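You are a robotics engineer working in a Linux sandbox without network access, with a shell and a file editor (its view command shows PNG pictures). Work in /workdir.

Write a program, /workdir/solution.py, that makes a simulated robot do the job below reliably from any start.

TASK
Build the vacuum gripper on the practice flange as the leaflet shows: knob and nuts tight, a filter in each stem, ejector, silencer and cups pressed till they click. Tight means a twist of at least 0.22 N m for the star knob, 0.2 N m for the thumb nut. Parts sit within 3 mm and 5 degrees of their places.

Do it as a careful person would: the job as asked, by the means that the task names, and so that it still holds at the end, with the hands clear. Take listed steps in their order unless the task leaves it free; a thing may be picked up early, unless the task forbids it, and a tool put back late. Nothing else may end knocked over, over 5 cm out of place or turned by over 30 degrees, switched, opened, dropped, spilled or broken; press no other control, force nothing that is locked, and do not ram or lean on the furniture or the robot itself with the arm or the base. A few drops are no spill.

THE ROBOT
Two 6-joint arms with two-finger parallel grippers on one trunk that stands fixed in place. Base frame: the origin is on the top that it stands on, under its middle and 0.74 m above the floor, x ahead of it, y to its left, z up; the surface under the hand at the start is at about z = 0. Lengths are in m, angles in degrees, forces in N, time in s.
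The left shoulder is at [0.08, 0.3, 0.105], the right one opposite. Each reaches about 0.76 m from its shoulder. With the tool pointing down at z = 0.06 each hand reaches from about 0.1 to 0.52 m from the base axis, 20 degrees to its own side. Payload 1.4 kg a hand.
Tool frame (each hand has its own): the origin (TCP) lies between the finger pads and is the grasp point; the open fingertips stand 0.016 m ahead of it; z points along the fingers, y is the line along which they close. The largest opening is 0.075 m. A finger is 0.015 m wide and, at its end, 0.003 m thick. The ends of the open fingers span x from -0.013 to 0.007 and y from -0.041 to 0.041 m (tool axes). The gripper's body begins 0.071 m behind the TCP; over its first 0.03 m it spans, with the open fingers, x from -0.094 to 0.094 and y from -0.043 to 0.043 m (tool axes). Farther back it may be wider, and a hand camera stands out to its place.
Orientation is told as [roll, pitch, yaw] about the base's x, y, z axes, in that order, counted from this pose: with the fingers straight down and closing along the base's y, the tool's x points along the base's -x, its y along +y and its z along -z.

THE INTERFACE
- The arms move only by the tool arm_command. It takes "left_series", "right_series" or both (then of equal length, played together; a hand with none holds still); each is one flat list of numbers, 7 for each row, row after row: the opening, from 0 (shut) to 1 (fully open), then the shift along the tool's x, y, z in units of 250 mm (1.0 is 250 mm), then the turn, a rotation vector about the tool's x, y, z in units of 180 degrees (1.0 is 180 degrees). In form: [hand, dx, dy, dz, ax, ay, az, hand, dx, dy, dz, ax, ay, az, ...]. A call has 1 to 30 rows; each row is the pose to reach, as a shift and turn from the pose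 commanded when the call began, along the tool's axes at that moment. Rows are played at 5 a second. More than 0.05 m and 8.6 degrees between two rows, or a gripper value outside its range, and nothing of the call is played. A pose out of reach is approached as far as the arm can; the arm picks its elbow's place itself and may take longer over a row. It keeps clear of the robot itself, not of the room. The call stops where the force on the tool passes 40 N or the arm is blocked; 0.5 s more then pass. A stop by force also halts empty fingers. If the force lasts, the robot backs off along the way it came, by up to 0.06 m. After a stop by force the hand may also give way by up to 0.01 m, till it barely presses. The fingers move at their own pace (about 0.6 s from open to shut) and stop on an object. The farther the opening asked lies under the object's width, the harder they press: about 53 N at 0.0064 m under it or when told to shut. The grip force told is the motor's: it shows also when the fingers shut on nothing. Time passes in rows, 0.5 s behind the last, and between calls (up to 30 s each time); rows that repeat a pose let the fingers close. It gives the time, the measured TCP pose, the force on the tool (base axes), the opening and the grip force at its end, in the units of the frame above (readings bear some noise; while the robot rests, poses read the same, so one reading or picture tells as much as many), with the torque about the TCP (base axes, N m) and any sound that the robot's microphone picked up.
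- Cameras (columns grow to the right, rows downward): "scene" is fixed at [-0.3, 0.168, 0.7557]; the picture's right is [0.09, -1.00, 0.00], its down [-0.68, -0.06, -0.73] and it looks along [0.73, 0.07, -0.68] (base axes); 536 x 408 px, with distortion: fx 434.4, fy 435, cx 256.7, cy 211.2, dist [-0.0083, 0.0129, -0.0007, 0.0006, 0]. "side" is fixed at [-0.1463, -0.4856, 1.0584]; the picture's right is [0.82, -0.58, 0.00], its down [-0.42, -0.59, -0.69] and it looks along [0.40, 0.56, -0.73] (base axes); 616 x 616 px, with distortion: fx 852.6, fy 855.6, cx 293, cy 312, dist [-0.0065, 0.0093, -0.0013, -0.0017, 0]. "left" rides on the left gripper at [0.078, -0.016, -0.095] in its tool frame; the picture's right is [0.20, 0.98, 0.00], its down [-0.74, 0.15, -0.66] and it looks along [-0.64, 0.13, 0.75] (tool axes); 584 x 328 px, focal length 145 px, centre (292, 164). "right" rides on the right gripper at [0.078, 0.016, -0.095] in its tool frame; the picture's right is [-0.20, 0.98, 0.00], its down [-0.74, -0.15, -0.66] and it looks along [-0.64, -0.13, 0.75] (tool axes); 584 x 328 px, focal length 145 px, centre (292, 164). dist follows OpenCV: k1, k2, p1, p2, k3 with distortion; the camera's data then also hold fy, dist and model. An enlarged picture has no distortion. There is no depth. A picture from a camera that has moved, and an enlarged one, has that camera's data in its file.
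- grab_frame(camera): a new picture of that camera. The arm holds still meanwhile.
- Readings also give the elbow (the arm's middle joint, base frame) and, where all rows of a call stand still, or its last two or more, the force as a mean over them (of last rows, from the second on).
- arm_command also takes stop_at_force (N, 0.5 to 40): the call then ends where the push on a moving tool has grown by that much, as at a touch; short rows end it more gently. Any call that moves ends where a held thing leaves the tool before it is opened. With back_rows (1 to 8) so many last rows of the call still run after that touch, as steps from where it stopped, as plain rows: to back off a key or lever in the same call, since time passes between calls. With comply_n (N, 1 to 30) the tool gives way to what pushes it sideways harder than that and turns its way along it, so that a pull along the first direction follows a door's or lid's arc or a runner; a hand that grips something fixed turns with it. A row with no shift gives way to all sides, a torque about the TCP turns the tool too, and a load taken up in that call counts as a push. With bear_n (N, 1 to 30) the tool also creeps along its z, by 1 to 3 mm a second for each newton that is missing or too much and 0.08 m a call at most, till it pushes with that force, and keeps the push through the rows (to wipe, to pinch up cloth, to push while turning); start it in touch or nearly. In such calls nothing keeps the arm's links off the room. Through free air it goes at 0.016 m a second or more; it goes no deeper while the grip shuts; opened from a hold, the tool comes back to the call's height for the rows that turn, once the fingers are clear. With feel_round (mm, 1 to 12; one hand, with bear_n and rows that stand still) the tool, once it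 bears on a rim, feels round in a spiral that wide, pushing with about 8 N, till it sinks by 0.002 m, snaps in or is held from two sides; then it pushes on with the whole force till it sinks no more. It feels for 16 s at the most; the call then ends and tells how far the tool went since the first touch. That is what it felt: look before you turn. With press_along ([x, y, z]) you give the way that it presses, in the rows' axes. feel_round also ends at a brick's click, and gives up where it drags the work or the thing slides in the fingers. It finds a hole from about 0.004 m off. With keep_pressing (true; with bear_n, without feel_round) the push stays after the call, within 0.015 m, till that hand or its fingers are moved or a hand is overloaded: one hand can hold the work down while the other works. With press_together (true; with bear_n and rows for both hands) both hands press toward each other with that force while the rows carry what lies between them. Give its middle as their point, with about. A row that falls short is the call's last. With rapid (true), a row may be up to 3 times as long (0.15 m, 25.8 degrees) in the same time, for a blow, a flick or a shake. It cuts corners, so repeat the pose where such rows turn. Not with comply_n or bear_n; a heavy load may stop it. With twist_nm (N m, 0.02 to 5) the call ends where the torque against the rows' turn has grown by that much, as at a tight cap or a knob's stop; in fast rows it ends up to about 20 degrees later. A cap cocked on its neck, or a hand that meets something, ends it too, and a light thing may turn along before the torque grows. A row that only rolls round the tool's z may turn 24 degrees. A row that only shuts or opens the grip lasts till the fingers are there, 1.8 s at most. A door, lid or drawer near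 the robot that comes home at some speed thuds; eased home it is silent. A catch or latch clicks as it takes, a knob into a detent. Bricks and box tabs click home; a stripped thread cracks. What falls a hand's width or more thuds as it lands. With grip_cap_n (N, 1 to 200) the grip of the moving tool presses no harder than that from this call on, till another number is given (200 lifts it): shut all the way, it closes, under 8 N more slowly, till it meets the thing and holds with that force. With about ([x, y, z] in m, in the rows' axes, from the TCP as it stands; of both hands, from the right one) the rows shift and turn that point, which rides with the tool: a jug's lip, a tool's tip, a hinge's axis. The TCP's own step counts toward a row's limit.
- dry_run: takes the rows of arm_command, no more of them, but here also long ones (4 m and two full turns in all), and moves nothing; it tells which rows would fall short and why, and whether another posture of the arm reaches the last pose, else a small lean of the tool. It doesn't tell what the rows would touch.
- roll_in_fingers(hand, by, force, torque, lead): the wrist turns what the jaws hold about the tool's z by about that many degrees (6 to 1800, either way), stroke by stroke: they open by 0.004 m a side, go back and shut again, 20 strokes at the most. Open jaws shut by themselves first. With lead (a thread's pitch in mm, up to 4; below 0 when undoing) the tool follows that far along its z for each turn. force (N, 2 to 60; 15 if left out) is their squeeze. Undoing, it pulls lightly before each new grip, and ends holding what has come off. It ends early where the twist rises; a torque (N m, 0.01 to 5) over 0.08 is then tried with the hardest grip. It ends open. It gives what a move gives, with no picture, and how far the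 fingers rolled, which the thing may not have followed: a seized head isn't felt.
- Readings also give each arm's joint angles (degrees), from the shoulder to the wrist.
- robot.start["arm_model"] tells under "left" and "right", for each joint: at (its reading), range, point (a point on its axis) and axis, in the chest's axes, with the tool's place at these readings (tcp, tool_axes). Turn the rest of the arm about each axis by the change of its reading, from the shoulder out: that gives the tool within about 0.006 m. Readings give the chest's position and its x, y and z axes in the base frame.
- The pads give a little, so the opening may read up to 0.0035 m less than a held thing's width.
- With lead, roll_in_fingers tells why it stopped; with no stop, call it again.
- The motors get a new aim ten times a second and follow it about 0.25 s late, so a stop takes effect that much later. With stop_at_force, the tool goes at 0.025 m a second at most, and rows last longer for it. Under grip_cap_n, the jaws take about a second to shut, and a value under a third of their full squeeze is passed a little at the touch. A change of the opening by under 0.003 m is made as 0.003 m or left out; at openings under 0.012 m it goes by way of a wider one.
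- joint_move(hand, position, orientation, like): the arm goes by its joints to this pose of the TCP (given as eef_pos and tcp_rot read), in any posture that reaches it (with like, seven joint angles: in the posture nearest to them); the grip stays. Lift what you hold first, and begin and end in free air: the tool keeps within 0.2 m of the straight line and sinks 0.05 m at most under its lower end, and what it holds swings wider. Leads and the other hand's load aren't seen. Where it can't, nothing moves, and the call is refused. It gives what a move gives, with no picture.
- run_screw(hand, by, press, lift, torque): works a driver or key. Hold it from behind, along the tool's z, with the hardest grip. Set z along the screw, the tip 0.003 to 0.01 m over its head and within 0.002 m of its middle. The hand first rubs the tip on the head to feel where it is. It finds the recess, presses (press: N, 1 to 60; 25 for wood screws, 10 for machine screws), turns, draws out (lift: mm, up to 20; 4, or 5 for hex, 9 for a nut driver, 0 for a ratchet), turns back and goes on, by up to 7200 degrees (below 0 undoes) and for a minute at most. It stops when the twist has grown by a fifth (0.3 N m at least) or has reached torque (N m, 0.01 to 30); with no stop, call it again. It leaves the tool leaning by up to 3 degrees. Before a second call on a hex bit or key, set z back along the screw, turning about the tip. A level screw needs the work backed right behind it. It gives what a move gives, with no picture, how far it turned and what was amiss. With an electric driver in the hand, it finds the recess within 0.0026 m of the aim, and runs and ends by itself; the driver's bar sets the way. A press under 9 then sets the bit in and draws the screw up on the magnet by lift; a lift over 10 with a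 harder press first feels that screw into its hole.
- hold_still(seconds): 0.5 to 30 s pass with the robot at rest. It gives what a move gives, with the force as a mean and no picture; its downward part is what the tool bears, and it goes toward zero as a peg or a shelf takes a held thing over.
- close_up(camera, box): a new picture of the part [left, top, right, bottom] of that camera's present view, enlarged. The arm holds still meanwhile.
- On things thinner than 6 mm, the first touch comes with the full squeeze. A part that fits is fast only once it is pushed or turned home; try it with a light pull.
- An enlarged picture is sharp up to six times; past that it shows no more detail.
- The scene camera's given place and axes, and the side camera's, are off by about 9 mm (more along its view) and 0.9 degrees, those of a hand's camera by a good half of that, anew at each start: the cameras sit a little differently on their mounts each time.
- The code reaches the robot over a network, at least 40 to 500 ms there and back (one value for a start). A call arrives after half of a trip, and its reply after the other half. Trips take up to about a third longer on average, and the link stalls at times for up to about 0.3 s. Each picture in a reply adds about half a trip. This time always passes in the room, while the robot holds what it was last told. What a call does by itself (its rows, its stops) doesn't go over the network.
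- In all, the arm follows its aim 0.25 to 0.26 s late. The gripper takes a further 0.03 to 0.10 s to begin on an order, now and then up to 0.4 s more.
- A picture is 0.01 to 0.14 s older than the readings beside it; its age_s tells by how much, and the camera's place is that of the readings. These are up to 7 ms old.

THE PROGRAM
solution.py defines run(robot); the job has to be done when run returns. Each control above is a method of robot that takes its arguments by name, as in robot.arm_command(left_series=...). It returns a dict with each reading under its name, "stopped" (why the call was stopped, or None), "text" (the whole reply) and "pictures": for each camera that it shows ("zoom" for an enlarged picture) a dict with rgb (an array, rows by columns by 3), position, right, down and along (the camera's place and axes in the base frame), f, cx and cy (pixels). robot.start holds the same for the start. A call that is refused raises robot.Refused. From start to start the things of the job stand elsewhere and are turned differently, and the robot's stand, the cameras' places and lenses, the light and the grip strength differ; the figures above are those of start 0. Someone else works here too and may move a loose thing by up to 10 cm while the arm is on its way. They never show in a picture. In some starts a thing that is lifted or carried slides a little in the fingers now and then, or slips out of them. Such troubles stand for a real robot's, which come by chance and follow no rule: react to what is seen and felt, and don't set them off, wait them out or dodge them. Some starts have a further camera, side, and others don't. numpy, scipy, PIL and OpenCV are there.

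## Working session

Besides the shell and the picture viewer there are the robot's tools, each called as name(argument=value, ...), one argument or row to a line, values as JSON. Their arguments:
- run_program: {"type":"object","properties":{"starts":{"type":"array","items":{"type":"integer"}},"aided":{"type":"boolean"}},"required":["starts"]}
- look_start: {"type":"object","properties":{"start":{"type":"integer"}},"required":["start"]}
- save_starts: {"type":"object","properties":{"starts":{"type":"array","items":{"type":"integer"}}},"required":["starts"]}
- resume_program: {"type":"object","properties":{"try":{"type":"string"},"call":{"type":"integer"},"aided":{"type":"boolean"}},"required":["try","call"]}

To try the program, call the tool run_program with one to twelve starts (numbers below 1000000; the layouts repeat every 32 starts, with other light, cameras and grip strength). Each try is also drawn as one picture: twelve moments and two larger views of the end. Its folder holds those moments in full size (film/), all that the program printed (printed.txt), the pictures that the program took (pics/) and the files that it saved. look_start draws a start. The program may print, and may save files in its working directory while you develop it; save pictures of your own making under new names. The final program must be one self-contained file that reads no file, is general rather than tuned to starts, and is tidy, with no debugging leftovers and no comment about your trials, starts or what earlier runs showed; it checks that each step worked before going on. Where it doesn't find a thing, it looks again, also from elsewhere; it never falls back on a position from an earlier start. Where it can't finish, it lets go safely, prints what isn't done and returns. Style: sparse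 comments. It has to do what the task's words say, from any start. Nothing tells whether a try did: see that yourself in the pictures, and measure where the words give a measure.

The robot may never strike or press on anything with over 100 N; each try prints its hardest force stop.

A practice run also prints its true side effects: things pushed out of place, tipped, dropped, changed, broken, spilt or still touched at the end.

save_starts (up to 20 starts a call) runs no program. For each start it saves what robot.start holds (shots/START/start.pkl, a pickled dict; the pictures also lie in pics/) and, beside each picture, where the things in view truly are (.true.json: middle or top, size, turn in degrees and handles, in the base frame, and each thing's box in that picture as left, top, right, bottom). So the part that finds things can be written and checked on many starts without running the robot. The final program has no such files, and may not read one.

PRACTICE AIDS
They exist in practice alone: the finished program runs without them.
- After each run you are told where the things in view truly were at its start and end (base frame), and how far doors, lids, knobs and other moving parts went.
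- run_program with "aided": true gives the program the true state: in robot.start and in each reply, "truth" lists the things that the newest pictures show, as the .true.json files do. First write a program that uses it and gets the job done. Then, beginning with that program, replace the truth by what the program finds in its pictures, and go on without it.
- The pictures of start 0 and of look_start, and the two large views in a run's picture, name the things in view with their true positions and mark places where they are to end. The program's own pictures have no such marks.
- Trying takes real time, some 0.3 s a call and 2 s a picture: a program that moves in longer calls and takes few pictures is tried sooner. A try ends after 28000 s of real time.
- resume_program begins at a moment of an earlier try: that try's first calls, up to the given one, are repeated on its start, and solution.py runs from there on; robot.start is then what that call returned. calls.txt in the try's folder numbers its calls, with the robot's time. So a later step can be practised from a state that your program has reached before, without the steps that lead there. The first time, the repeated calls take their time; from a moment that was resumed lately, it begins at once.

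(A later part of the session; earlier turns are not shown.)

run_program(
  starts=[1012,1013,1014,1015,1016,1017,1018,1019,1020,1021,1022,1023],
)

```text
start 1012: the program ran to its end; ended at 1619 s after 926 calls; force stops 0; side effects: none; picture: runs/074_start1012/film.png
truly, at the start (base frame, m): gripper frame middle [0.522, 0.531, 0.02], turned -134.0 degrees; cup stem middle [0.449, 0.026, 0.029], turned -149.0 degrees; filter middle [0.423, 0.069, 0.016], turned -149.0 degrees; cup stem middle [0.408, 0.001, 0.029], turned -149.0 degrees; filter middle [0.382, 0.044, 0.016], turned -149.0 degrees; cup stem middle [0.368, -0.024, 0.029], turned -149.0 degrees; filter middle [0.341, 0.019, 0.016], turned -149.0 degrees; cup stem middle [0.327, -0.049, 0.029], turned -149.0 degrees; filter middle [0.3, -0.006, 0.016], turned -149.0 degrees; keeper plate middle [0.664, 0.394, 0.016], turned -21.0 degrees; keeper plate middle [0.731, 0.368, 0.016], turned -21.0 degrees; star knob middle [0.27, 0.311, 0.008], turned -112.0 degrees; suction cup middle [0.29, 0.193, 0.018], turned -127.0 degrees; suction cup middle [0.239, 0.149, 0.018], turned -138.0 degrees; suction cup middle [0.199, 0.046, 0.018], turned -117.0 degrees; suction cup middle [0.11, -0.001, 0.018], turned -125.0 degrees
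truly, at the end (base frame, m): gripper frame middle [0.451, 0.26, 0.062], turned -135.0 degrees; cup stem middle [0.425, 0.163, 0.073], turned -134.0 degrees; filter middle [0.478, 0.356, 0.098], turned -109.0 degrees; cup stem middle [0.354, 0.234, 0.073], turned -120.0 degrees; filter middle [0.354, 0.234, 0.098], turned -123.0 degrees; cup stem middle [0.478, 0.356, 0.073], turned -95.0 degrees; cup stem middle [0.548, 0.285, 0.073], turned -94.0 degrees; keeper plate middle [0.513, 0.321, 0.066], turned -135.0 degrees; keeper plate middle [0.39, 0.199, 0.066], turned -135.0 degrees; star knob middle [0.451, 0.26, 0.066], turned -87.0 degrees; suction cup middle [0.425, 0.163, 0.107], turned -107.0 degrees; suction cup middle [0.478, 0.356, 0.107], turned -91.0 degrees; suction cup middle [0.548, 0.285, 0.107], turned -58.0 degrees; suction cup middle [0.354, 0.234, 0.107], turned 33.0 degrees; thumb nut middle [0.389, 0.198, 0.078], turned -48.0 degrees; thumb nut middle [0.513, 0.321, 0.078], turned -81.0 degrees
The gripper is built.

start 1013: the program ran to its end; ended at 1516 s after 871 calls; force stops 0; side effects: none; picture: runs/074_start1013/film.png
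truly, at the start (base frame, m): gripper frame middle [0.526, 0.516, 0.02], turned -127.0 degrees; cup stem middle [0.48, 0.147, 0.029], turned -117.0 degrees; filter middle [0.436, 0.17, 0.016], turned -117.0 degrees; cup stem middle [0.458, 0.104, 0.029], turned -117.0 degrees; filter middle [0.414, 0.127, 0.016], turned -117.0 degrees; cup stem middle [0.436, 0.062, 0.029], turned -117.0 degrees; filter middle [0.392, 0.084, 0.016], turned -117.0 degrees; cup stem middle [0.414, 0.019, 0.029], turned -117.0 degrees; filter middle [0.37, 0.042, 0.016], turned -117.0 degrees; keeper plate middle [0.627, 0.423, 0.016], turned -35.0 degrees; keeper plate middle [0.686, 0.382, 0.016], turned -35.0 degrees; star knob middle [0.317, 0.374, 0.008], turned -133.0 degrees; suction cup middle [0.314, 0.236, 0.018], turned -101.0 degrees; suction cup middle [0.268, 0.163, 0.018], turned -120.0 degrees; suction cup middle [0.24, 0.084, 0.018], turned -140.0 degrees; suction cup middle [0.29, -0.066, 0.018], turned -107.0 degrees
truly, at the end (base frame, m): gripper frame middle [0.487, 0.295, 0.062], turned -135.0 degrees; cup stem middle [0.513, 0.392, 0.073], turned -90.0 degrees; filter middle [0.39, 0.268, 0.098], turned -163.0 degrees; cup stem middle [0.461, 0.198, 0.073], turned -105.0 degrees; cup stem middle [0.39, 0.268, 0.073], turned -90.0 degrees; cup stem middle [0.584, 0.321, 0.073], turned -74.0 degrees; keeper plate middle [0.549, 0.356, 0.066], turned -135.0 degrees; keeper plate middle [0.425, 0.233, 0.066], turned -134.0 degrees; star knob middle [0.486, 0.295, 0.066], turned -116.0 degrees; suction cup middle [0.39, 0.268, 0.107], turned -62.0 degrees; suction cup middle [0.461, 0.198, 0.107], turned -101.0 degrees; suction cup middle [0.584, 0.321,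 0.107], turned -89.0 degrees; suction cup middle [0.513, 0.392, 0.107], turned -36.0 degrees; thumb nut middle [0.425, 0.233, 0.078], turned -126.0 degrees; thumb nut middle [0.548, 0.357, 0.078], turned -70.0 degrees; vacuum ejector middle [0.455, 0.263, 0.072], turned -78.0 degrees
The gripper is built.

start 1014: the program ran to its end; ended at 1779 s after 977 calls; force stops 0; side effects: none; picture: runs/074_start1014/film.png
truly, at the start (base frame, m): gripper frame middle [0.584, 0.441, 0.02], turned -143.0 degrees; cup stem middle [0.459, 0.022, 0.029], turned -136.0 degrees; filter middle [0.425, 0.058, 0.016], turned -136.0 degrees; cup stem middle [0.425, -0.011, 0.029], turned -136.0 degrees; filter middle [0.39, 0.025, 0.016], turned -136.0 degrees; cup stem middle [0.391, -0.044, 0.029], turned -136.0 degrees; filter middle [0.356, -0.009, 0.016], turned -136.0 degrees; cup stem middle [0.356, -0.078, 0.029], turned -136.0 degrees; filter middle [0.321, -0.042, 0.016], turned -136.0 degrees; keeper plate middle [0.774, 0.38, 0.016], turned -51.0 degrees; keeper plate middle [0.82, 0.324, 0.016], turned -51.0 degrees; star knob middle [0.245, 0.252, 0.008], turned -165.0 degrees; suction cup middle [0.348, 0.253, 0.018], turned -133.0 degrees; suction cup middle [0.259, 0.102, 0.018], turned -122.0 degrees; suction cup middle [0.145, 0.121, 0.018], turned -110.0 degrees; suction cup middle [0.085, 0.021, 0.018], turned -135.0 degrees
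truly, at the end (base frame, m): gripper frame middle [0.451, 0.26, 0.062], turned -135.0 degrees; cup stem middle [0.549, 0.285, 0.073], turned -107.0 degrees; filter middle [0.425, 0.163, 0.098], turned -123.0 degrees; cup stem middle [0.425, 0.163, 0.073], turned -116.0 degrees; filter middle [0.549, 0.285, 0.098], turned -97.0 degrees; cup stem middle [0.478, 0.356, 0.073], turned -81.0 degrees; filter middle [0.355, 0.234, 0.098], turned -171.0 degrees; cup stem middle [0.355, 0.234, 0.073], turned -93.0 degrees; keeper plate middle [0.39, 0.198, 0.066], turned -135.0 degrees; keeper plate middle [0.513, 0.32, 0.066], turned -135.0 degrees; star knob middle [0.451, 0.26, 0.066], turned -123.0 degrees; suction cup middle [0.548, 0.285, 0.107], turned -126.0 degrees; suction cup middle [0.478, 0.356, 0.107], turned -68.0 degrees; suction cup middle [0.425, 0.163, 0.107], turned -20.0 degrees; suction cup middle [0.355, 0.234, 0.107], turned 32.0 degrees; thumb nut middle [0.39, 0.198, 0.078], turned -61.0 degrees
filter: the arm stopped (stopped in row 4 (left hand): the held thing left the tool; the commanded pose is now the measured one)
cup: the arm stopped (row 3 (row 3: the arm would meet the robot's body; short by 0.003 m and 0.0 degrees))
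The gripper is built.

start 1015: the program ran to its end; ended at 1645 s after 920 calls; force stops 0; side effects: none; picture: runs/074_start1015/film.png
truly, at the start (base frame, m): gripper frame middle [0.607, 0.541, 0.02], turned -110.0 degrees; cup stem middle [0.439, 0.074, 0.029], turned -125.0 degrees; filter middle [0.398, 0.103, 0.016], turned -125.0 degrees; cup stem middle [0.412, 0.035, 0.029], turned -125.0 degrees; filter middle [0.371, 0.063, 0.016], turned -125.0 degrees; cup stem middle [0.385, -0.005, 0.029], turned -125.0 degrees; filter middle [0.344, 0.024, 0.016], turned -125.0 degrees; cup stem middle [0.357, -0.044, 0.029], turned -125.0 degrees; filter middle [0.316, -0.016, 0.016], turned -125.0 degrees; keeper plate middle [0.702, 0.388, 0.016], turned -40.0 degrees; keeper plate middle [0.758, 0.342, 0.016], turned -40.0 degrees; star knob middle [0.376, 0.303, 0.008], turned -139.0 degrees; suction cup middle [0.479, 0.157, 0.018], turned -144.0 degrees; suction cup middle [0.312, 0.215, 0.018], turned -150.0 degrees; suction cup middle [0.281, 0.136, 0.018], turned -125.0 degrees; suction cup middle [0.147, 0.015, 0.018], turned -151.0 degrees
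truly, at the end (base frame, m): gripper frame middle [0.487, 0.295, 0.062], turned -135.0 degrees; cup stem middle [0.39, 0.269, 0.073], turned -99.0 degrees; filter middle [0.461, 0.199, 0.098], turned -109.0 degrees; cup stem middle [0.513, 0.392, 0.073], turned -75.0 degrees; filter middle [0.39, 0.269, 0.098], turned -92.0 degrees; cup stem middle [0.461, 0.199, 0.073], turned -95.0 degrees; filter middle [0.514, 0.393, 0.098], turned -68.0 degrees; cup stem middle [0.584, 0.322, 0.073], turned -73.0 degrees; filter middle [0.584, 0.322, 0.098], turned -72.0 degrees; keeper plate middle [0.549, 0.357, 0.066], turned -135.0 degrees; keeper plate middle [0.425, 0.234, 0.066], turned -135.0 degrees; star knob middle [0.486, 0.295, 0.066], turned -93.0 degrees; suction cup middle [0.39, 0.269, 0.107], turned -53.0 degrees; suction cup middle [0.513, 0.392, 0.107], turned -120.0 degrees; suction cup middle [0.461, 0.199, 0.107], turned -102.0 degrees; suction cup middle [0.584, 0.322, 0.107], turned -73.0 degrees
cup: the cup was not where it had been
The gripper is built.

start 1016: the program ran to its end; ended at 1056 s after 490 calls; force stops 0; side effects: none; picture: runs/074_start1016/film.png
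truly, at the start (base frame, m): gripper frame middle [0.592, 0.501, 0.02], turned -159.0 degrees; cup stem middle [0.456, 0.03, 0.029], turned -136.0 degrees; filter middle [0.422, 0.066, 0.016], turned -136.0 degrees; cup stem middle [0.422, -0.003, 0.029], turned -136.0 degrees; filter middle [0.387, 0.033, 0.016], turned -136.0 degrees; cup stem middle [0.387, -0.036, 0.029], turned -136.0 degrees; filter middle [0.353, 0.0, 0.016], turned -136.0 degrees; cup stem middle [0.353, -0.069, 0.029], turned -136.0 degrees; filter middle [0.318, -0.033, 0.016], turned -136.0 degrees; keeper plate middle [0.717, 0.4, 0.016], turned -29.0 degrees; keeper plate middle [0.78, 0.366, 0.016], turned -29.0 degrees; star knob middle [0.247, 0.31, 0.008], turned -134.0 degrees; suction cup middle [0.455, 0.143, 0.018], turned -162.0 degrees; suction cup middle [0.363, 0.19, 0.018], turned -96.0 degrees; suction cup middle [0.305, 0.106, 0.018], turned -148.0 degrees; suction cup middle [0.231, 0.056, 0.018], turned -125.0 degrees
truly, at the end (base frame, m): gripper frame middle [0.487, 0.295, 0.062], turned -135.0 degrees; cup stem middle [0.584, 0.321, 0.073], turned -100.0 degrees; filter middle [0.421, 0.067, 0.016], turned -136.0 degrees; cup stem middle [0.513, 0.392, 0.073], turned -88.0 degrees; filter middle [0.387, 0.033, 0.016], turned -136.0 degrees; cup stem middle [0.461, 0.198, 0.073], turned -104.0 degrees; filter middle [0.352, 0.0, 0.016], turned -136.0 degrees; cup stem middle [0.39, 0.269, 0.073], turned -89.0 degrees; filter middle [0.318, -0.033, 0.016], turned -136.0 degrees; keeper plate middle [0.549, 0.356, 0.066], turned -135.0 degrees; keeper plate middle [0.613, 0.404, 0.004], turned -60.0 degrees; star knob middle [0.486, 0.295, 0.066], turned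 -133.0 degrees; suction cup middle [0.254, 0.488, 0.018], turned -1.0 degrees; suction cup middle [0.363, 0.19, 0.018], turned -96.0 degrees; suction cup middle [0.305, 0.106, 0.018], turned -148.0 degrees; suction cup middle [0.231, 0.056, 0.018], turned -125.0 degrees
frame: the arm stopped (stopped in row 5 (left hand): the held thing left the tool; the commanded pose is now the measured one)
frame: the arm stopped (stopped in row 17 (left hand): the held thing left the tool; the commanded pose is now the measured one)
stem: the stem was not where it had been
keeper: no keeper can be brought to its place
keeper: no keeper can be brought to its place
keeper: no keeper can be brought to its place
keeper: no keeper can be brought to its place
keeper: no keeper can be brought to its place
keeper: no keeper can be brought to its place
keeper: no keeper can be brought to its place
keeper: no keeper can be brought to its place
Giving up: the keeper could not be fitted. Not fitted: keeper, nut, nut, silencer, ejector, filter, filter, filter, filter, cup, cup, cup, cup.

start 1017: the program ran to its end; ended at 2105 s after 928 calls; force stops 0; side effects: none; picture: runs/074_start1017/film.png
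truly, at the start (base frame, m): gripper frame middle [0.505, 0.493, 0.02], turned -112.0 degrees; cup stem middle [0.406, 0.058, 0.029], turned -122.0 degrees; filter middle [0.363, 0.085, 0.016], turned -122.0 degrees; cup stem middle [0.38, 0.018, 0.029], turned -122.0 degrees; filter middle [0.338, 0.044, 0.016], turned -122.0 degrees; cup stem middle [0.355, -0.023, 0.029], turned -122.0 degrees; filter middle [0.312, 0.004, 0.016], turned -122.0 degrees; cup stem middle [0.329, -0.063, 0.029], turned -122.0 degrees; filter middle [0.287, -0.037, 0.016], turned -122.0 degrees; keeper plate middle [0.718, 0.381, 0.016], turned -17.0 degrees; keeper plate middle [0.787, 0.36, 0.016], turned -17.0 degrees; star knob middle [0.298, 0.24, 0.008], turned -157.0 degrees; suction cup middle [0.316, 0.146, 0.018], turned -108.0 degrees; suction cup middle [0.255, 0.101, 0.018], turned -142.0 degrees; suction cup middle [0.18, 0.073, 0.018], turned -125.0 degrees; suction cup middle [0.076, 0.06, 0.018], turned -137.0 degrees
truly, at the end (base frame, m): gripper frame middle [0.451, 0.26, 0.062], turned -135.0 degrees; cup stem middle [0.355, 0.234, 0.073], turned -100.0 degrees; filter middle [0.478, 0.356, 0.098], turned -79.0 degrees; cup stem middle [0.548, 0.285, 0.073], turned -82.0 degrees; filter middle [0.426, 0.163, 0.098], turned -100.0 degrees; cup stem middle [0.478, 0.356, 0.073], turned -67.0 degrees; filter middle [0.549, 0.285, 0.098], turned -75.0 degrees; cup stem middle [0.425, 0.163, 0.073], turned -90.0 degrees; filter middle [0.355, 0.233, 0.098], turned -78.0 degrees; keeper plate middle [0.514, 0.321, 0.066], turned -135.0 degrees; keeper plate middle [0.391, 0.198, 0.066], turned -135.0 degrees; star knob middle [0.451, 0.26, 0.066], turned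 -92.0 degrees; suction cup middle [0.548, 0.285, 0.107], turned -77.0 degrees; suction cup middle [0.478, 0.356, 0.107], turned -89.0 degrees; suction cup middle [0.425, 0.163, 0.107], turned -82.0 degrees; suction cup middle [0.355, 0.233, 0.107], turned 3.0 degrees
The gripper is built.

start 1018: the program ran to its end; ended at 1661 s after 888 calls; force stops 0; side effects: none; picture: runs/074_start1018/film.png
truly, at the start (base frame, m): gripper frame middle [0.533, 0.511, 0.02], turned -147.0 degrees; cup stem middle [0.465, 0.072, 0.029], turned -127.0 degrees; filter middle [0.425, 0.102, 0.016], turned -127.0 degrees; cup stem middle [0.436, 0.034, 0.029], turned -127.0 degrees; filter middle [0.396, 0.063, 0.016], turned -127.0 degrees; cup stem middle [0.408, -0.005, 0.029], turned -127.0 degrees; filter middle [0.368, 0.025, 0.016], turned -127.0 degrees; cup stem middle [0.379, -0.043, 0.029], turned -127.0 degrees; filter middle [0.339, -0.013, 0.016], turned -127.0 degrees; keeper plate middle [0.698, 0.377, 0.016], turned -20.0 degrees; keeper plate middle [0.765, 0.352, 0.016], turned -20.0 degrees; star knob middle [0.29, 0.278, 0.008], turned -151.0 degrees; suction cup middle [0.477, 0.19, 0.018], turned -160.0 degrees; suction cup middle [0.357, 0.181, 0.018], turned -103.0 degrees; suction cup middle [0.206, 0.056, 0.018], turned -167.0 degrees; suction cup middle [0.129, 0.118, 0.018], turned -159.0 degrees
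truly, at the end (base frame, m): gripper frame middle [0.451, 0.26, 0.062], turned -135.0 degrees; cup stem middle [0.477, 0.357, 0.073], turned -90.0 degrees; filter middle [0.355, 0.233, 0.098], turned -81.0 degrees; cup stem middle [0.548, 0.286, 0.073], turned -94.0 degrees; filter middle [0.478, 0.357, 0.098], turned -84.0 degrees; cup stem middle [0.425, 0.163, 0.073], turned -106.0 degrees; filter middle [0.425, 0.162, 0.098], turned -105.0 degrees; cup stem middle [0.355, 0.233, 0.073], turned -92.0 degrees; filter middle [0.548, 0.285, 0.098], turned -81.0 degrees; keeper plate middle [0.39, 0.198, 0.066], turned -135.0 degrees; keeper plate middle [0.514, 0.321, 0.066], turned -135.0 degrees; star knob middle [0.451, 0.26, 0.066], turned -98.0 degrees; suction cup middle [0.548, 0.286, 0.107], turned -134.0 degrees; suction cup middle [0.477, 0.357, 0.107], turned -70.0 degrees; suction cup middle [0.425, 0.163, 0.107], turned -126.0 degrees; suction cup middle [0.355, 0.233, 0.107], turned -179.0 degrees
cup: the cup was not where it had been
The gripper is built.

start 1019: the program ran to its end; ended at 1726 s after 989 calls; force stops 0; side effects: none; picture: runs/074_start1019/film.png
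truly, at the start (base frame, m): gripper frame middle [0.516, 0.498, 0.02], turned -110.0 degrees; cup stem middle [0.41, 0.073, 0.029], turned -137.0 degrees; filter middle [0.375, 0.109, 0.016], turned -137.0 degrees; cup stem middle [0.375, 0.04, 0.029], turned -137.0 degrees; filter middle [0.34, 0.076, 0.016], turned -137.0 degrees; cup stem middle [0.34, 0.007, 0.029], turned -137.0 degrees; filter middle [0.305, 0.043, 0.016], turned -137.0 degrees; cup stem middle [0.305, -0.026, 0.029], turned -137.0 degrees; filter middle [0.27, 0.011, 0.016], turned -137.0 degrees; keeper plate middle [0.78, 0.349, 0.016], turned -41.0 degrees; keeper plate middle [0.834, 0.302, 0.016], turned -41.0 degrees; star knob middle [0.312, 0.222, 0.008], turned -125.0 degrees; suction cup middle [0.466, 0.125, 0.018], turned -105.0 degrees; suction cup middle [0.293, 0.146, 0.018], turned -147.0 degrees; suction cup middle [0.247, 0.094, 0.018], turned -146.0 degrees; suction cup middle [0.189, 0.051, 0.018], turned -119.0 degrees
truly, at the end (base frame, m): gripper frame middle [0.486, 0.295, 0.062], turned -135.0 degrees; cup stem middle [0.513, 0.391, 0.073], turned -93.0 degrees; filter middle [0.584, 0.321, 0.098], turned -104.0 degrees; cup stem middle [0.39, 0.268, 0.073], turned -103.0 degrees; filter middle [0.513, 0.391, 0.098], turned -87.0 degrees; cup stem middle [0.46, 0.198, 0.073], turned -105.0 degrees; filter middle [0.39, 0.268, 0.098], turned -96.0 degrees; cup stem middle [0.583, 0.321, 0.073], turned -82.0 degrees; filter middle [0.461, 0.198, 0.098], turned -97.0 degrees; keeper plate middle [0.548, 0.356, 0.066], turned -135.0 degrees; keeper plate middle [0.425, 0.233, 0.066], turned -135.0 degrees; star knob middle [0.486, 0.295, 0.066], turned -56.0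 degrees; suction cup middle [0.39, 0.268, 0.107], turned -55.0 degrees; suction cup middle [0.461, 0.198, 0.107], turned -126.0 degrees; suction cup middle [0.513, 0.391, 0.107], turned -87.0 degrees; suction cup middle [0.583, 0.321, 0.107], turned -55.0 degrees
frame: a pose lies out of reach
frame: a pose lies out of reach
keeper: the fingers missed the keeper
keeper: the keeper was not where it had been
The gripper is built.

start 1020: the program ran to its end; ended at 1806 s after 880 calls; force stops 0; side effects: none; picture: runs/074_start1020/film.png
truly, at the start (base frame, m): gripper frame middle [0.501, 0.474, 0.02], turned -120.0 degrees; cup stem middle [0.482, 0.116, 0.029], turned -143.0 degrees; filter middle [0.452, 0.156, 0.016], turned -143.0 degrees; cup stem middle [0.444, 0.087, 0.029], turned -143.0 degrees; filter middle [0.414, 0.127, 0.016], turned -143.0 degrees; cup stem middle [0.406, 0.058, 0.029], turned -143.0 degrees; filter middle [0.376, 0.098, 0.016], turned -143.0 degrees; cup stem middle [0.368, 0.029, 0.029], turned -143.0 degrees; filter middle [0.338, 0.068, 0.016], turned -143.0 degrees; keeper plate middle [0.691, 0.479, 0.016], turned -46.0 degrees; keeper plate middle [0.741, 0.427, 0.016], turned -46.0 degrees; star knob middle [0.35, 0.238, 0.008], turned -124.0 degrees; suction cup middle [0.295, 0.172, 0.018], turned -112.0 degrees; suction cup middle [0.253, 0.114, 0.018], turned -137.0 degrees; suction cup middle [0.24, -0.017, 0.018], turned -116.0 degrees; suction cup middle [0.146, 0.036, 0.018], turned -155.0 degrees
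truly, at the end (base frame, m): gripper frame middle [0.451, 0.26, 0.062], turned -135.0 degrees; cup stem middle [0.478, 0.357, 0.073], turned -112.0 degrees; filter middle [0.478, 0.357, 0.098], turned -115.0 degrees; cup stem middle [0.425, 0.164, 0.073], turned -134.0 degrees; filter middle [0.354, 0.234, 0.098], turned 156.0 degrees; cup stem middle [0.354, 0.234, 0.073], turned -120.0 degrees; filter middle [0.425, 0.164, 0.098], turned -130.0 degrees; cup stem middle [0.548, 0.286, 0.073], turned -103.0 degrees; filter middle [0.549, 0.286, 0.098], turned -104.0 degrees; keeper plate middle [0.39, 0.199, 0.066], turned -135.0 degrees; keeper plate middle [0.513, 0.322, 0.066], turned -135.0 degrees; star knob middle [0.451, 0.26, 0.066], turned -69.0 degrees; suction cup middle [0.548, 0.286, 0.107], turned -84.0 degrees; suction cup middle [0.478, 0.357, 0.107], turned -86.0 degrees; suction cup middle [0.354, 0.234, 0.107], turned -67.0 degrees; suction cup middle [0.425, 0.164, 0.107], turned -103.0 degrees
The gripper is built.

start 1021: the program ran to its end; ended at 1796 s after 853 calls; force stops 0; side effects: none; picture: runs/074_start1021/film.png
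truly, at the start (base frame, m): gripper frame middle [0.543, 0.462, 0.02], turned -160.0 degrees; cup stem middle [0.454, 0.022, 0.029], turned -142.0 degrees; filter middle [0.423, 0.062, 0.016], turned -142.0 degrees; cup stem middle [0.416, -0.007, 0.029], turned -142.0 degrees; filter middle [0.385, 0.032, 0.016], turned -142.0 degrees; cup stem middle [0.378, -0.037, 0.029], turned -142.0 degrees; filter middle [0.347, 0.002, 0.016], turned -142.0 degrees; cup stem middle [0.34, -0.067, 0.029], turned -142.0 degrees; filter middle [0.309, -0.027, 0.016], turned -142.0 degrees; keeper plate middle [0.663, 0.348, 0.016], turned -23.0 degrees; keeper plate middle [0.729, 0.32, 0.016], turned -23.0 degrees; star knob middle [0.244, 0.278, 0.008], turned -116.0 degrees; suction cup middle [0.345, 0.194, 0.018], turned -145.0 degrees; suction cup middle [0.326, 0.114, 0.018], turned -114.0 degrees; suction cup middle [0.149, 0.122, 0.018], turned -106.0 degrees; suction cup middle [0.202, 0.018, 0.018], turned -164.0 degrees
truly, at the end (base frame, m): gripper frame middle [0.451, 0.26, 0.062], turned -135.0 degrees; cup stem middle [0.477, 0.357, 0.073], turned -98.0 degrees; filter middle [0.477, 0.357, 0.098], turned -100.0 degrees; cup stem middle [0.354, 0.234, 0.073], turned -115.0 degrees; filter middle [0.548, 0.286, 0.098], turned -103.0 degrees; cup stem middle [0.548, 0.286, 0.073], turned -97.0 degrees; filter middle [0.425, 0.163, 0.098], turned -117.0 degrees; cup stem middle [0.424, 0.163, 0.073], turned -110.0 degrees; filter middle [0.354, 0.234, 0.098], turned -101.0 degrees; keeper plate middle [0.389, 0.199, 0.066], turned -135.0 degrees; keeper plate middle [0.512, 0.321, 0.066], turned -135.0 degrees; star knob middle [0.451, 0.26, 0.066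], turned -90.0 degrees; suction cup middle [0.354, 0.234, 0.107], turned -177.0 degrees; suction cup middle [0.477, 0.357, 0.107], turned -69.0 degrees; suction cup middle [0.424, 0.163, 0.107], turned -106.0 degrees; suction cup middle [0.548, 0.286, 0.107], turned -104.0 degrees
frame: the cup was not where it had been
The gripper is built.

start 1022: the program ran to its end; ended at 1732 s after 1008 calls; force stops 0; side effects: none; picture: runs/074_start1022/film.png
truly, at the start (base frame, m): gripper frame middle [0.535, 0.511, 0.02], turned -115.0 degrees; cup stem middle [0.453, 0.037, 0.029], turned -145.0 degrees; filter middle [0.424, 0.078, 0.016], turned -145.0 degrees; cup stem middle [0.413, 0.009, 0.029], turned -145.0 degrees; filter middle [0.385, 0.05, 0.016], turned -145.0 degrees; cup stem middle [0.374, -0.018, 0.029], turned -145.0 degrees; filter middle [0.345, 0.023, 0.016], turned -145.0 degrees; cup stem middle [0.335, -0.046, 0.029], turned -145.0 degrees; filter middle [0.306, -0.005, 0.016], turned -145.0 degrees; keeper plate middle [0.768, 0.479, 0.016], turned -56.0 degrees; keeper plate middle [0.809, 0.42, 0.016], turned -56.0 degrees; star knob middle [0.403, 0.313, 0.008], turned -152.0 degrees; suction cup middle [0.386, 0.196, 0.018], turned -111.0 degrees; suction cup middle [0.303, 0.162, 0.018], turned -96.0 degrees; suction cup middle [0.235, 0.103, 0.018], turned -164.0 degrees; suction cup middle [0.182, -0.009, 0.018], turned -152.0 degrees
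truly, at the end (base frame, m): gripper frame middle [0.486, 0.295, 0.062], turned -135.0 degrees; cup stem middle [0.389, 0.269, 0.073], turned -116.0 degrees; filter middle [0.46, 0.198, 0.098], turned -127.0 degrees; cup stem middle [0.583, 0.321, 0.073], turned -104.0 degrees; filter middle [0.583, 0.321, 0.098], turned -106.0 degrees; cup stem middle [0.46, 0.199, 0.073], turned -115.0 degrees; filter middle [0.389, 0.269, 0.098], turned -107.0 degrees; cup stem middle [0.512, 0.392, 0.073], turned -83.0 degrees; filter middle [0.512, 0.392, 0.098], turned -81.0 degrees; keeper plate middle [0.547, 0.356, 0.066], turned -135.0 degrees; keeper plate middle [0.425, 0.234, 0.066], turned -135.0 degrees; star knob middle [0.486, 0.295, 0.066], turned -57.0 degrees; suction cup middle [0.389, 0.269, 0.107], turned -142.0 degrees; suction cup middle [0.583, 0.321, 0.107], turned -64.0 degrees; suction cup middle [0.512, 0.392, 0.107], turned -104.0 degrees; suction cup middle [0.46, 0.198, 0.107], turned -96.0 degrees
cup: the arm stopped (stopped in row 2 (left hand): the arm was blocked; the commanded pose is now the measured one)
The gripper is built.

start 1023: the program ran to its end; ended at 1409 s after 843 calls; force stops 0; side effects: none; picture: runs/074_start1023/film.png
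truly, at the start (base frame, m): gripper frame middle [0.432, 0.474, 0.02], turned -116.0 degrees; cup stem middle [0.417, 0.069, 0.029], turned -138.0 degrees; filter middle [0.383, 0.106, 0.016], turned -138.0 degrees; cup stem middle [0.381, 0.037, 0.029], turned -138.0 degrees; filter middle [0.348, 0.074, 0.016], turned -138.0 degrees; cup stem middle [0.346, 0.005, 0.029], turned -138.0 degrees; filter middle [0.312, 0.042, 0.016], turned -138.0 degrees; cup stem middle [0.31, -0.027, 0.029], turned -138.0 degrees; filter middle [0.277, 0.01, 0.016], turned -138.0 degrees; keeper plate middle [0.69, 0.418, 0.016], turned -78.0 degrees; keeper plate middle [0.705, 0.348, 0.016], turned -78.0 degrees; star knob middle [0.297, 0.325, 0.008], turned -170.0 degrees; suction cup middle [0.33, 0.258, 0.018], turned -102.0 degrees; suction cup middle [0.23, 0.188, 0.018], turned -120.0 degrees; suction cup middle [0.183, 0.079, 0.018], turned -145.0 degrees; suction cup middle [0.097, 0.004, 0.018], turned -129.0 degrees
truly, at the end (base frame, m): gripper frame middle [0.451, 0.26, 0.062], turned -135.0 degrees; cup stem middle [0.355, 0.233, 0.073], turned -118.0 degrees; filter middle [0.478, 0.356, 0.098], turned -99.0 degrees; cup stem middle [0.426, 0.163, 0.073], turned -119.0 degrees; filter middle [0.355, 0.234, 0.098], turned -112.0 degrees; cup stem middle [0.548, 0.286, 0.073], turned -94.0 degrees; filter middle [0.426, 0.163, 0.098], turned -113.0 degrees; cup stem middle [0.477, 0.356, 0.073], turned -77.0 degrees; filter middle [0.549, 0.285, 0.098], turned -85.0 degrees; keeper plate middle [0.513, 0.321, 0.066], turned -135.0 degrees; keeper plate middle [0.391, 0.198, 0.066], turned -135.0 degrees; star knob middle [0.451, 0.26, 0.066], turned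 -127.0 degrees; suction cup middle [0.548, 0.286, 0.107], turned -97.0 degrees; suction cup middle [0.426, 0.163, 0.107], turned -137.0 degrees; suction cup middle [0.477, 0.356, 0.107], turned -71.0 degrees; suction cup middle [0.355, 0.233, 0.107], turned 32.0 degrees
The gripper is built.
```

View /workdir/runs/074_start1016/film.png

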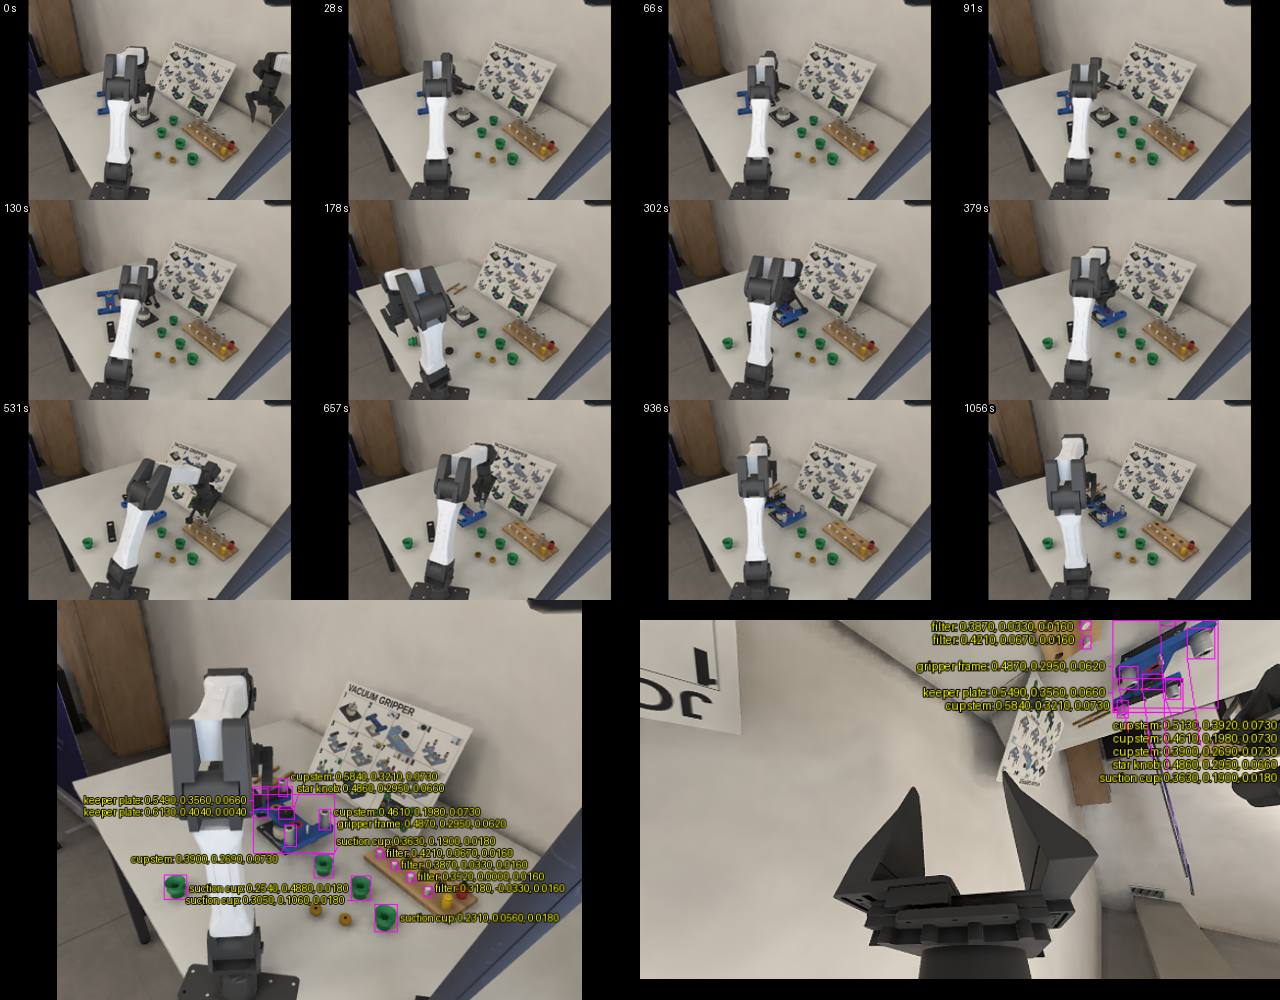

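```bash
cd /workdir && cat src/job.py && ls runs/074_start1016 && ls runs/074_start1016/film
```

```text
# ---------------------------------------------------------------- the job

STEMS = [(i * STEM_AT[0], j * STEM_AT[1]) for i, j in CORNERS]
STUDS = [(-STUD_AT, 0), (STUD_AT, 0)]

# The leaflet's steps: the part, its places on the frame and its height over the frame's underside (mm).
STEPS = [('frame', [(0, 0)], 0), ('knob', [(0, 0)], FRAME_THICK), ('stem', STEMS, FRAME_THICK), ('keeper', STUDS, FRAME_THICK + COLLAR),
         ('nut', STUDS, FRAME_THICK + COLLAR + KEEPER_THICK), ('silencer', [(-PORT_AT, 0)], FRAME_THICK),
         ('ejector', [(PORT_AT, 0)], FRAME_THICK), ('filter', STEMS, FRAME_THICK + 28), ('cup', STEMS, FRAME_THICK + 32)]
ORDER = [kind for kind, *_ in STEPS]
FETCH = ('keeper', 'cup', 'knob', 'nut', 'stem', 'filter', 'keeper')


def find_flange(cell):
    cameras = [arm.camera for arm in cell.arms] + cell.fixed
    views = [cell.view(camera, cell.robot.start['pictures'][camera.name]) for camera in cameras]
    for inward in (0, 35, -25, None):
        for view in views:
            for T in candidates(cell, view, 'flange', 3):
                if confirm(cell, view.camera, 'flange', T):
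                    return cell.things[-1]
        if inward is not None:
            for arm in cell.arms:
                arm.play([np.radians([-SIDE[arm.hand] * inward, -10, 95, 85, 0, 0])] * 2)
            views = (cell.snap(camera) for camera in cameras)
    raise Trouble('the flange is nowhere to be seen')


def park(arm):
    """Folds an arm up, and turns it outward if there is room."""
    folded = np.r_[arm.aim[0], TUCKED[1], 0]
    arm.play([np.r_[arm.aim[0], TUCKED[1, 0], arm.aim[2:]], folded])
    room = Room(arm, [t.body() for t in arm.cell.things])
    way = np.linspace(folded, np.r_[SIDE[arm.hand] * math.pi / 2, folded[1:]], 12)
    if all(room.crowding(q, arm.tool.model(q), OPENING, (0.08, 0.08)) < 0.1 for q in way):
        arm.play(way[-1:])
    arm.parked = True


class Builder(Worker):
    def __init__(self, cell, flange):
        self.main, self.helper = sorted(cell.arms, key=lambda arm: arm.away(flange.p))
        super().__init__(cell, self.main)
        self.seats = []
        for kind, places, z in STEPS:
            seats = [Seat(kind, pose(np.array([x, y, FLANGE_TOP + z]) * MM), flange, PARTS[kind].entry, True) for x, y in places]
            self.seats += sorted(seats, key=lambda seat: -self.arm.away(seat.p))

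    def use(self, arm):
        """Parks the other arm, and lets this one's camera find its own fingers and the bench."""
        other = self.helper if arm is self.main else self.main
        if other.parked:
            return
        if other is self.arm:
            self.withdraw()
        park(other)
        if abs(arm.aim[0]) > 1.5:
            arm.play([np.r_[0, arm.aim[1:]]])
        self.arm, arm.parked = arm, False
        with contextlib.suppress(Trouble):
            self.overlook(apply(self.fitted[0].T, [0, -0.12, 0]))
        for width in (0.05, OPENING):
            arm.set_width(width)
            self.cell.look(arm.camera, apply(arm.T, [-0.01, 0, 0]), 0.055, things=arm.fingers)
        if self.begun:
            self.cell.look(arm.camera)

    def prepare(self):
        self.use(self.main)
        self.search()
        self.begun = True

    def ahead(self, part, seat):
        """The bodies that will stand around when a part is due for a seat."""
        step = ORDER.index(seat.kind)
        return ([t.body() for t in self.cell.things if t is not part and (t in self.fitted or t.kind not in ORDER[:step + 1])]
                + [Body(s.kind, s.T) for s in self.seats if s is not seat and not s.part and ORDER.index(s.kind) <= step])

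    def move(self, part, seat):
        self.take(part, seat.grip.hold)
        self.lift(part)
        self.insert(part, seat)

    def set_aside(self, part, seat, reserved=()):
        """Stands a part where it can be taken to its seat from. False if there is no such place."""
        now, then = self.bodies(part), self.ahead(part, seat)
        limits = [limit for limit in (0.6, 0.85) if taking_cost(self.arm, part.kind, part.T, now, limit) < math.inf]
        spots = limits and free_spots(self.main, part, now + [Body(s.kind, s.T) for s in self.seats] + list(reserved))[:30]
        for limit, T in itertools.product(limits, spots):
            spot = Seat(part.kind, T)
            if plan(self.main, T, seat, then, then, 0.6).cost < math.inf:
                spot.grip = plan(self.arm, part.T, spot, now, now, limit)
                if spot.grip.cost < math.inf:
                    note('set aside', part.kind, show(part.T), '->', show(T), '%.2f' % spot.grip.cost)
                    self.move(part, spot)
                    self.leave(spot)
                    self.let_go(part.kind)
                    self.look(part)
                    return True
        return False

    def open_seat(self, kind):
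        return next(s for s in self.seats if s.kind == kind and not s.part)

    def out_of_reach(self, part):
        """Whether a part could not be taken from where it stands once it is due."""
        seat = self.open_seat(part.kind)
        then = self.ahead(part, seat)
        return plan(self.arm, part.T, seat, then, then, 0.65).cost == math.inf

    def make_room(self):
        """Fetches the parts that lie too far, or that the growing gripper would put out of the hand's reach."""
        for kind in FETCH:
            seat = self.open_seat(kind)
            for _ in range(8):
                parts = sorted(self.loose(kind), key=lambda t: self.arm.away(t.p))
                if not any(self.out_of_reach(t) and self.bring_near(t, seat) for t in parts):
                    break

    def handiest(self, parts, seat, limit):
        """The part that is best taken to a seat, or None; sets the seat's grip."""
        grips = [plan(self.arm, t.T, seat, self.bodies(t), self.bodies(t), limit) for t in parts]
        seat.grip, part = min(zip(grips, parts), key=lambda pair: pair[0].cost)
        if seat.grip.cost < math.inf: note('chose', self.arm.hand, part.kind, show(part.T), 'cost %.2f tilt %.0f' % (seat.grip.cost, 180 - math.degrees(lean_of(seat.grip.hold))), 'stroke %.0f' % math.degrees(seat.grip.stroke))
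        return part if seat.grip.cost < math.inf else None

    def choose(self, seat):
        """A part for the seat, brought within reach if need be; the other arm helps where the main one cannot get at any."""
        for _ in range(8):
            self.use(self.main)
            if not self.loose(seat.kind):
                self.search()
            parts = sorted(self.loose(seat.kind), key=lambda t: self.arm.away(t.p))
            if not parts:
                raise Trouble(f'no {seat.kind} is to be seen')
            part = self.handiest(parts, seat, 0.7)
            if not part and any(self.bring_near(t, seat) for t in parts):
                continue
            part, parts = part or self.handiest(parts, seat, 0.95), [t for t in parts if self.helper.away(t.p) < 0.62]
            if parts and not part:
                self.use(self.helper)
                self.overlook(parts[0].p)
                self.cell.look(self.arm.camera)
                part = self.handiest(parts, seat, 0.7)
            if part:
                return part
            if not any(self.bring_near(t, seat) for t in parts) and not self.dislodge(seat.kind):
                break
        for part in self.loose(seat.kind):
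            if not part.parent and part in self.cell.things:
                self.forget(part)
                self.search(part.p)
        raise Trouble(f'no {seat.kind} can be brought to its place')

    def bring_near(self, part, seat):
        if toppled(part.T):
            return self.turn_up(part, seat)
        return self.set_aside(part, seat) or part.kind == 'keeper' and self.draw_near(part)

    def dislodge(self, kind):
        """Slides a part that cannot be lifted from where it lies into the open. False if neither arm can."""
        for pinched, arm, part in itertools.product((True, False), (self.main, self.helper), self.loose(kind)):
            move = not part.parent and arm.away(part.p) < 0.75 and plan_shove(arm, part.body(), self.bodies(part), pinched)
            if move:
                note('shove', arm.hand, pinched, part.kind, show(part.T), show(move.start), move.way * 1e3)
                self.use(arm)
                self.shove(part, move)
                return True
        return False

    def despite(self, part, planner):
        """The smallest groups of neighbours without which the planner finds a way for a part, each with that way."""
        near = sorted((t for t in self.loose() if t.kind in PARTS and t is not part), key=lambda t: np.linalg.norm(t.p - part.p))[:3]
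        enough = []
        for group in (group for size in range(3) for group in itertools.combinations(near, size)):
            way = not any(set(smaller) <= set(group) for smaller in enough) and planner(self.bodies(part, *group))
            if way:
                enough.append(group)
                yield group, way

    def clear(self, group, reserved):
        return any(not toppled(t.T) and self.set_aside(t, self.open_seat(t.kind), reserved) for t in group)

    def turn_up(self, part, seat):
        """Takes a toppled part one step toward standing, or clears a neighbour away. False if neither can be done."""
        then = self.ahead(part, seat)
        spots = free_spots(self.main, part, self.bodies(part) + [Body(s.kind, s.T) for s in self.seats])
        handy = (T[:3, 3] for T in spots if plan(self.main, T, seat, then, then, 0.6).cost < math.inf)
        spots = list(itertools.islice(handy, 0, 60, 2))
        for group, spot in self.despite(part, lambda bodies: plan_turn(self.arm, part.body(), bodies, spots)):
            if not group:
                note('turn', part.kind, show(part.T), '->', show(spot.T), 'lean %.0f -> %.0f' % tuple(np.degrees([lean_of(part.T), lean_of(spot.T)])), 'tool', show(part.T @ spot.grip.hold), show(spot.T @ spot.grip.hold), '%.2f' % spot.grip.cost)
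                self.move(part, spot)
                self.leave(spot)
                self.forget(part)
                self.let_go(part.kind)
                self.search(spot.p)
                return True
            if self.clear(group, [part.body(), Body(part.kind, spot.T)]):
                return True
        return False

    def draw_near(self, keeper):
        """Drags or tugs a keeper, or clears a neighbour out of its way. False if none of these can be done."""
        for play in (18, 0):
            for group, way in self.despite(keeper, lambda bodies: plan_drag(self.arm, keeper, bodies, play)):
                if not group:
                    note('drag', show(keeper.T), '->', show(way.end), np.degrees(way.angles), play)
                    self.drag(keeper, way)
                    return True
                if self.clear(group, [Body('keeper', pose(tip, way.end[:3, :3] @ rz(turn))) for tip in way.tips for turn in (0, 1.5)]):
                    return True
        angles = not self.seats[0].part and plan_tug(self.arm, keeper, self.bodies(keeper), 0.01)
        if angles:
            self.tug(keeper, angles)
        return bool(angles)

    def inspect(self, seat):
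        """Checks that the part stands in its seat; the seats above it then go by it."""
        part, play = seat.part, spread(1, 4, 3, 2 * (seat.kind in OBLONG))
        support = self.look(part, 0.03, play=play) or 0
        if support < SEEN:
            self.overlook(seat.p, seat.p[2] + 0.09)
            support = max(self.look(part, camera=camera, play=play) or 0 for camera in [self.arm.camera] + self.cell.fixed)
        miss = inv(seat.T) @ part.T
        note('inspect', part.kind, '%.2f' % support, show(miss))
        if support < UNSEEN or np.linalg.norm(miss[:3, 3]) > 0.0028 or lean_of(miss) > 0.07:
            if support < UNSEEN or part.kind not in THREADS:
                self.fitted.remove(part)
                seat.part = None
            if support < UNSEEN:
                self.lose(part)
            raise Trouble(f'the {part.kind} does not sit right')
        local = pose([*part.local[:2, 3], seat.local[2, 3]], rz(yaw_of(part.local)))
        self.cell.belief.attach(part, seat.parent, local, spread(0.25, 0.15, 0.2, 0.8 * (seat.kind in OBLONG)))
        for above in self.seats[self.seats.index(seat) + 1:]:
            if part.kind == 'frame' or part.kind == 'stem' and np.linalg.norm((above.p - seat.p)[:2]) < 0.005:
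                above.local, above.parent = inv(seat.T @ pose(R=rz(seat.grip.turn))) @ above.T, part

    def fasten(self, seat):
        """Screws or presses a seated part home, with a new grip if it isn't held, and lets go of it."""
        if not self.arm.held:
            hold = pressing_hold(self.arm, seat.part, self.bodies()) if seat.kind in SNAPS else None
            note('regrip', hold is not None and show(hold))
            if hold is not None:
                seat.grip = seat.grip._replace(hold=hold)
            self.take(seat.part, seat.grip.hold)
        if seat.kind in THREADS:
            self.screw(seat)
        elif seat.kind in SNAPS:
            self.press(seat)
        else:
            self.leave(seat)
        self.let_go(seat.kind)

    def fill(self, seat):
        if not seat.part:
            if seat is self.seats[0]:
                self.make_room()
            part = self.choose(seat)
            self.cell.heard.clear()
            self.move(part, seat)
            seat.part = part
            self.fitted.append(part)
            if seat.kind in SNAPS and not self.arm.can_press(self.arm.T, seat.p):
                self.leave(seat)
                self.let_go(seat.kind)
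        if self.arm.held or not (seat.kind in SNAPS and self.cell.clicked()):
            self.fasten(seat)
        if seat.kind == 'knob':
            self.cell.belief.loosen(seat.parent, spread(0.2, 0, 0, 1.5))
        self.inspect(seat)
        seat.done = True

    def recover(self, seat):
        """Frees the hand after a mishap: a part that is still held goes back to where it came from."""
        arm = self.arm
        part, arm.held = arm.held, None
        arm.aim, arm.bias = arm.aim + arm.bias, np.zeros(6)
        arm.play([arm.aim] * 2)
        if part and arm.width < 0.6 * PARTS[part.kind].width:
            self.forget(part)
        elif part:
            arm.held = part
            with contextlib.suppress(Trouble):
                if part is not seat.part:
                    self.put_back(part)
            self.leave(seat if part is seat.part else self.home)
        arm.set_width(max(arm.width + 0.008, PARTS[seat.kind].opening))
        arm.rise(0.04)
        if part and part not in self.cell.things:
            self.search(arm.tool.p)

    def build(self):
        for seat in self.seats:
            checkpoint(self, seat)
            for _ in range(8):
                if seat.done:
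                    break
                try:
                    self.fill(seat)
                except Trouble as trouble:
                    print(f'{seat.kind}: {trouble}')
                    note('TROUBLE', trouble)
                    seat.failed.append(seat.grip.tilt)
                    with contextlib.suppress(Trouble):
                        self.recover(seat)
            if not seat.done:
                raise Trouble(f'the {seat.kind} could not be fitted')

    def withdraw(self):
        arm = self.arm
        arm.play(Room(arm, self.bodies()).route(np.r_[arm.aim[0], TUCKED[0], 0]), OPENING)


def run(robot):
    cell, builder = Cell(robot), None
    try:
        builder = Builder(cell, find_flange(cell))
        builder.prepare()
        builder.build()
        print('The gripper is built.')
    except Trouble as trouble:
        missing = [seat.kind for seat in builder.seats if not seat.done] if builder else ORDER
        print(f'Giving up: {trouble}. Not fitted: {", ".join(missing)}.')
    if builder:
        with contextlib.suppress(Trouble):
            builder.withdraw()
calls.txt
film
film.png
pics
printed.txt
solution.py
00_0s.png
01_28s.png
02_66s.png
03_91s.png
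04_130s.png
05_178s.png
06_302s.png
07_379s.png
08_531s.png
09_657s.png
10_936s.png
11_1056s.png
```

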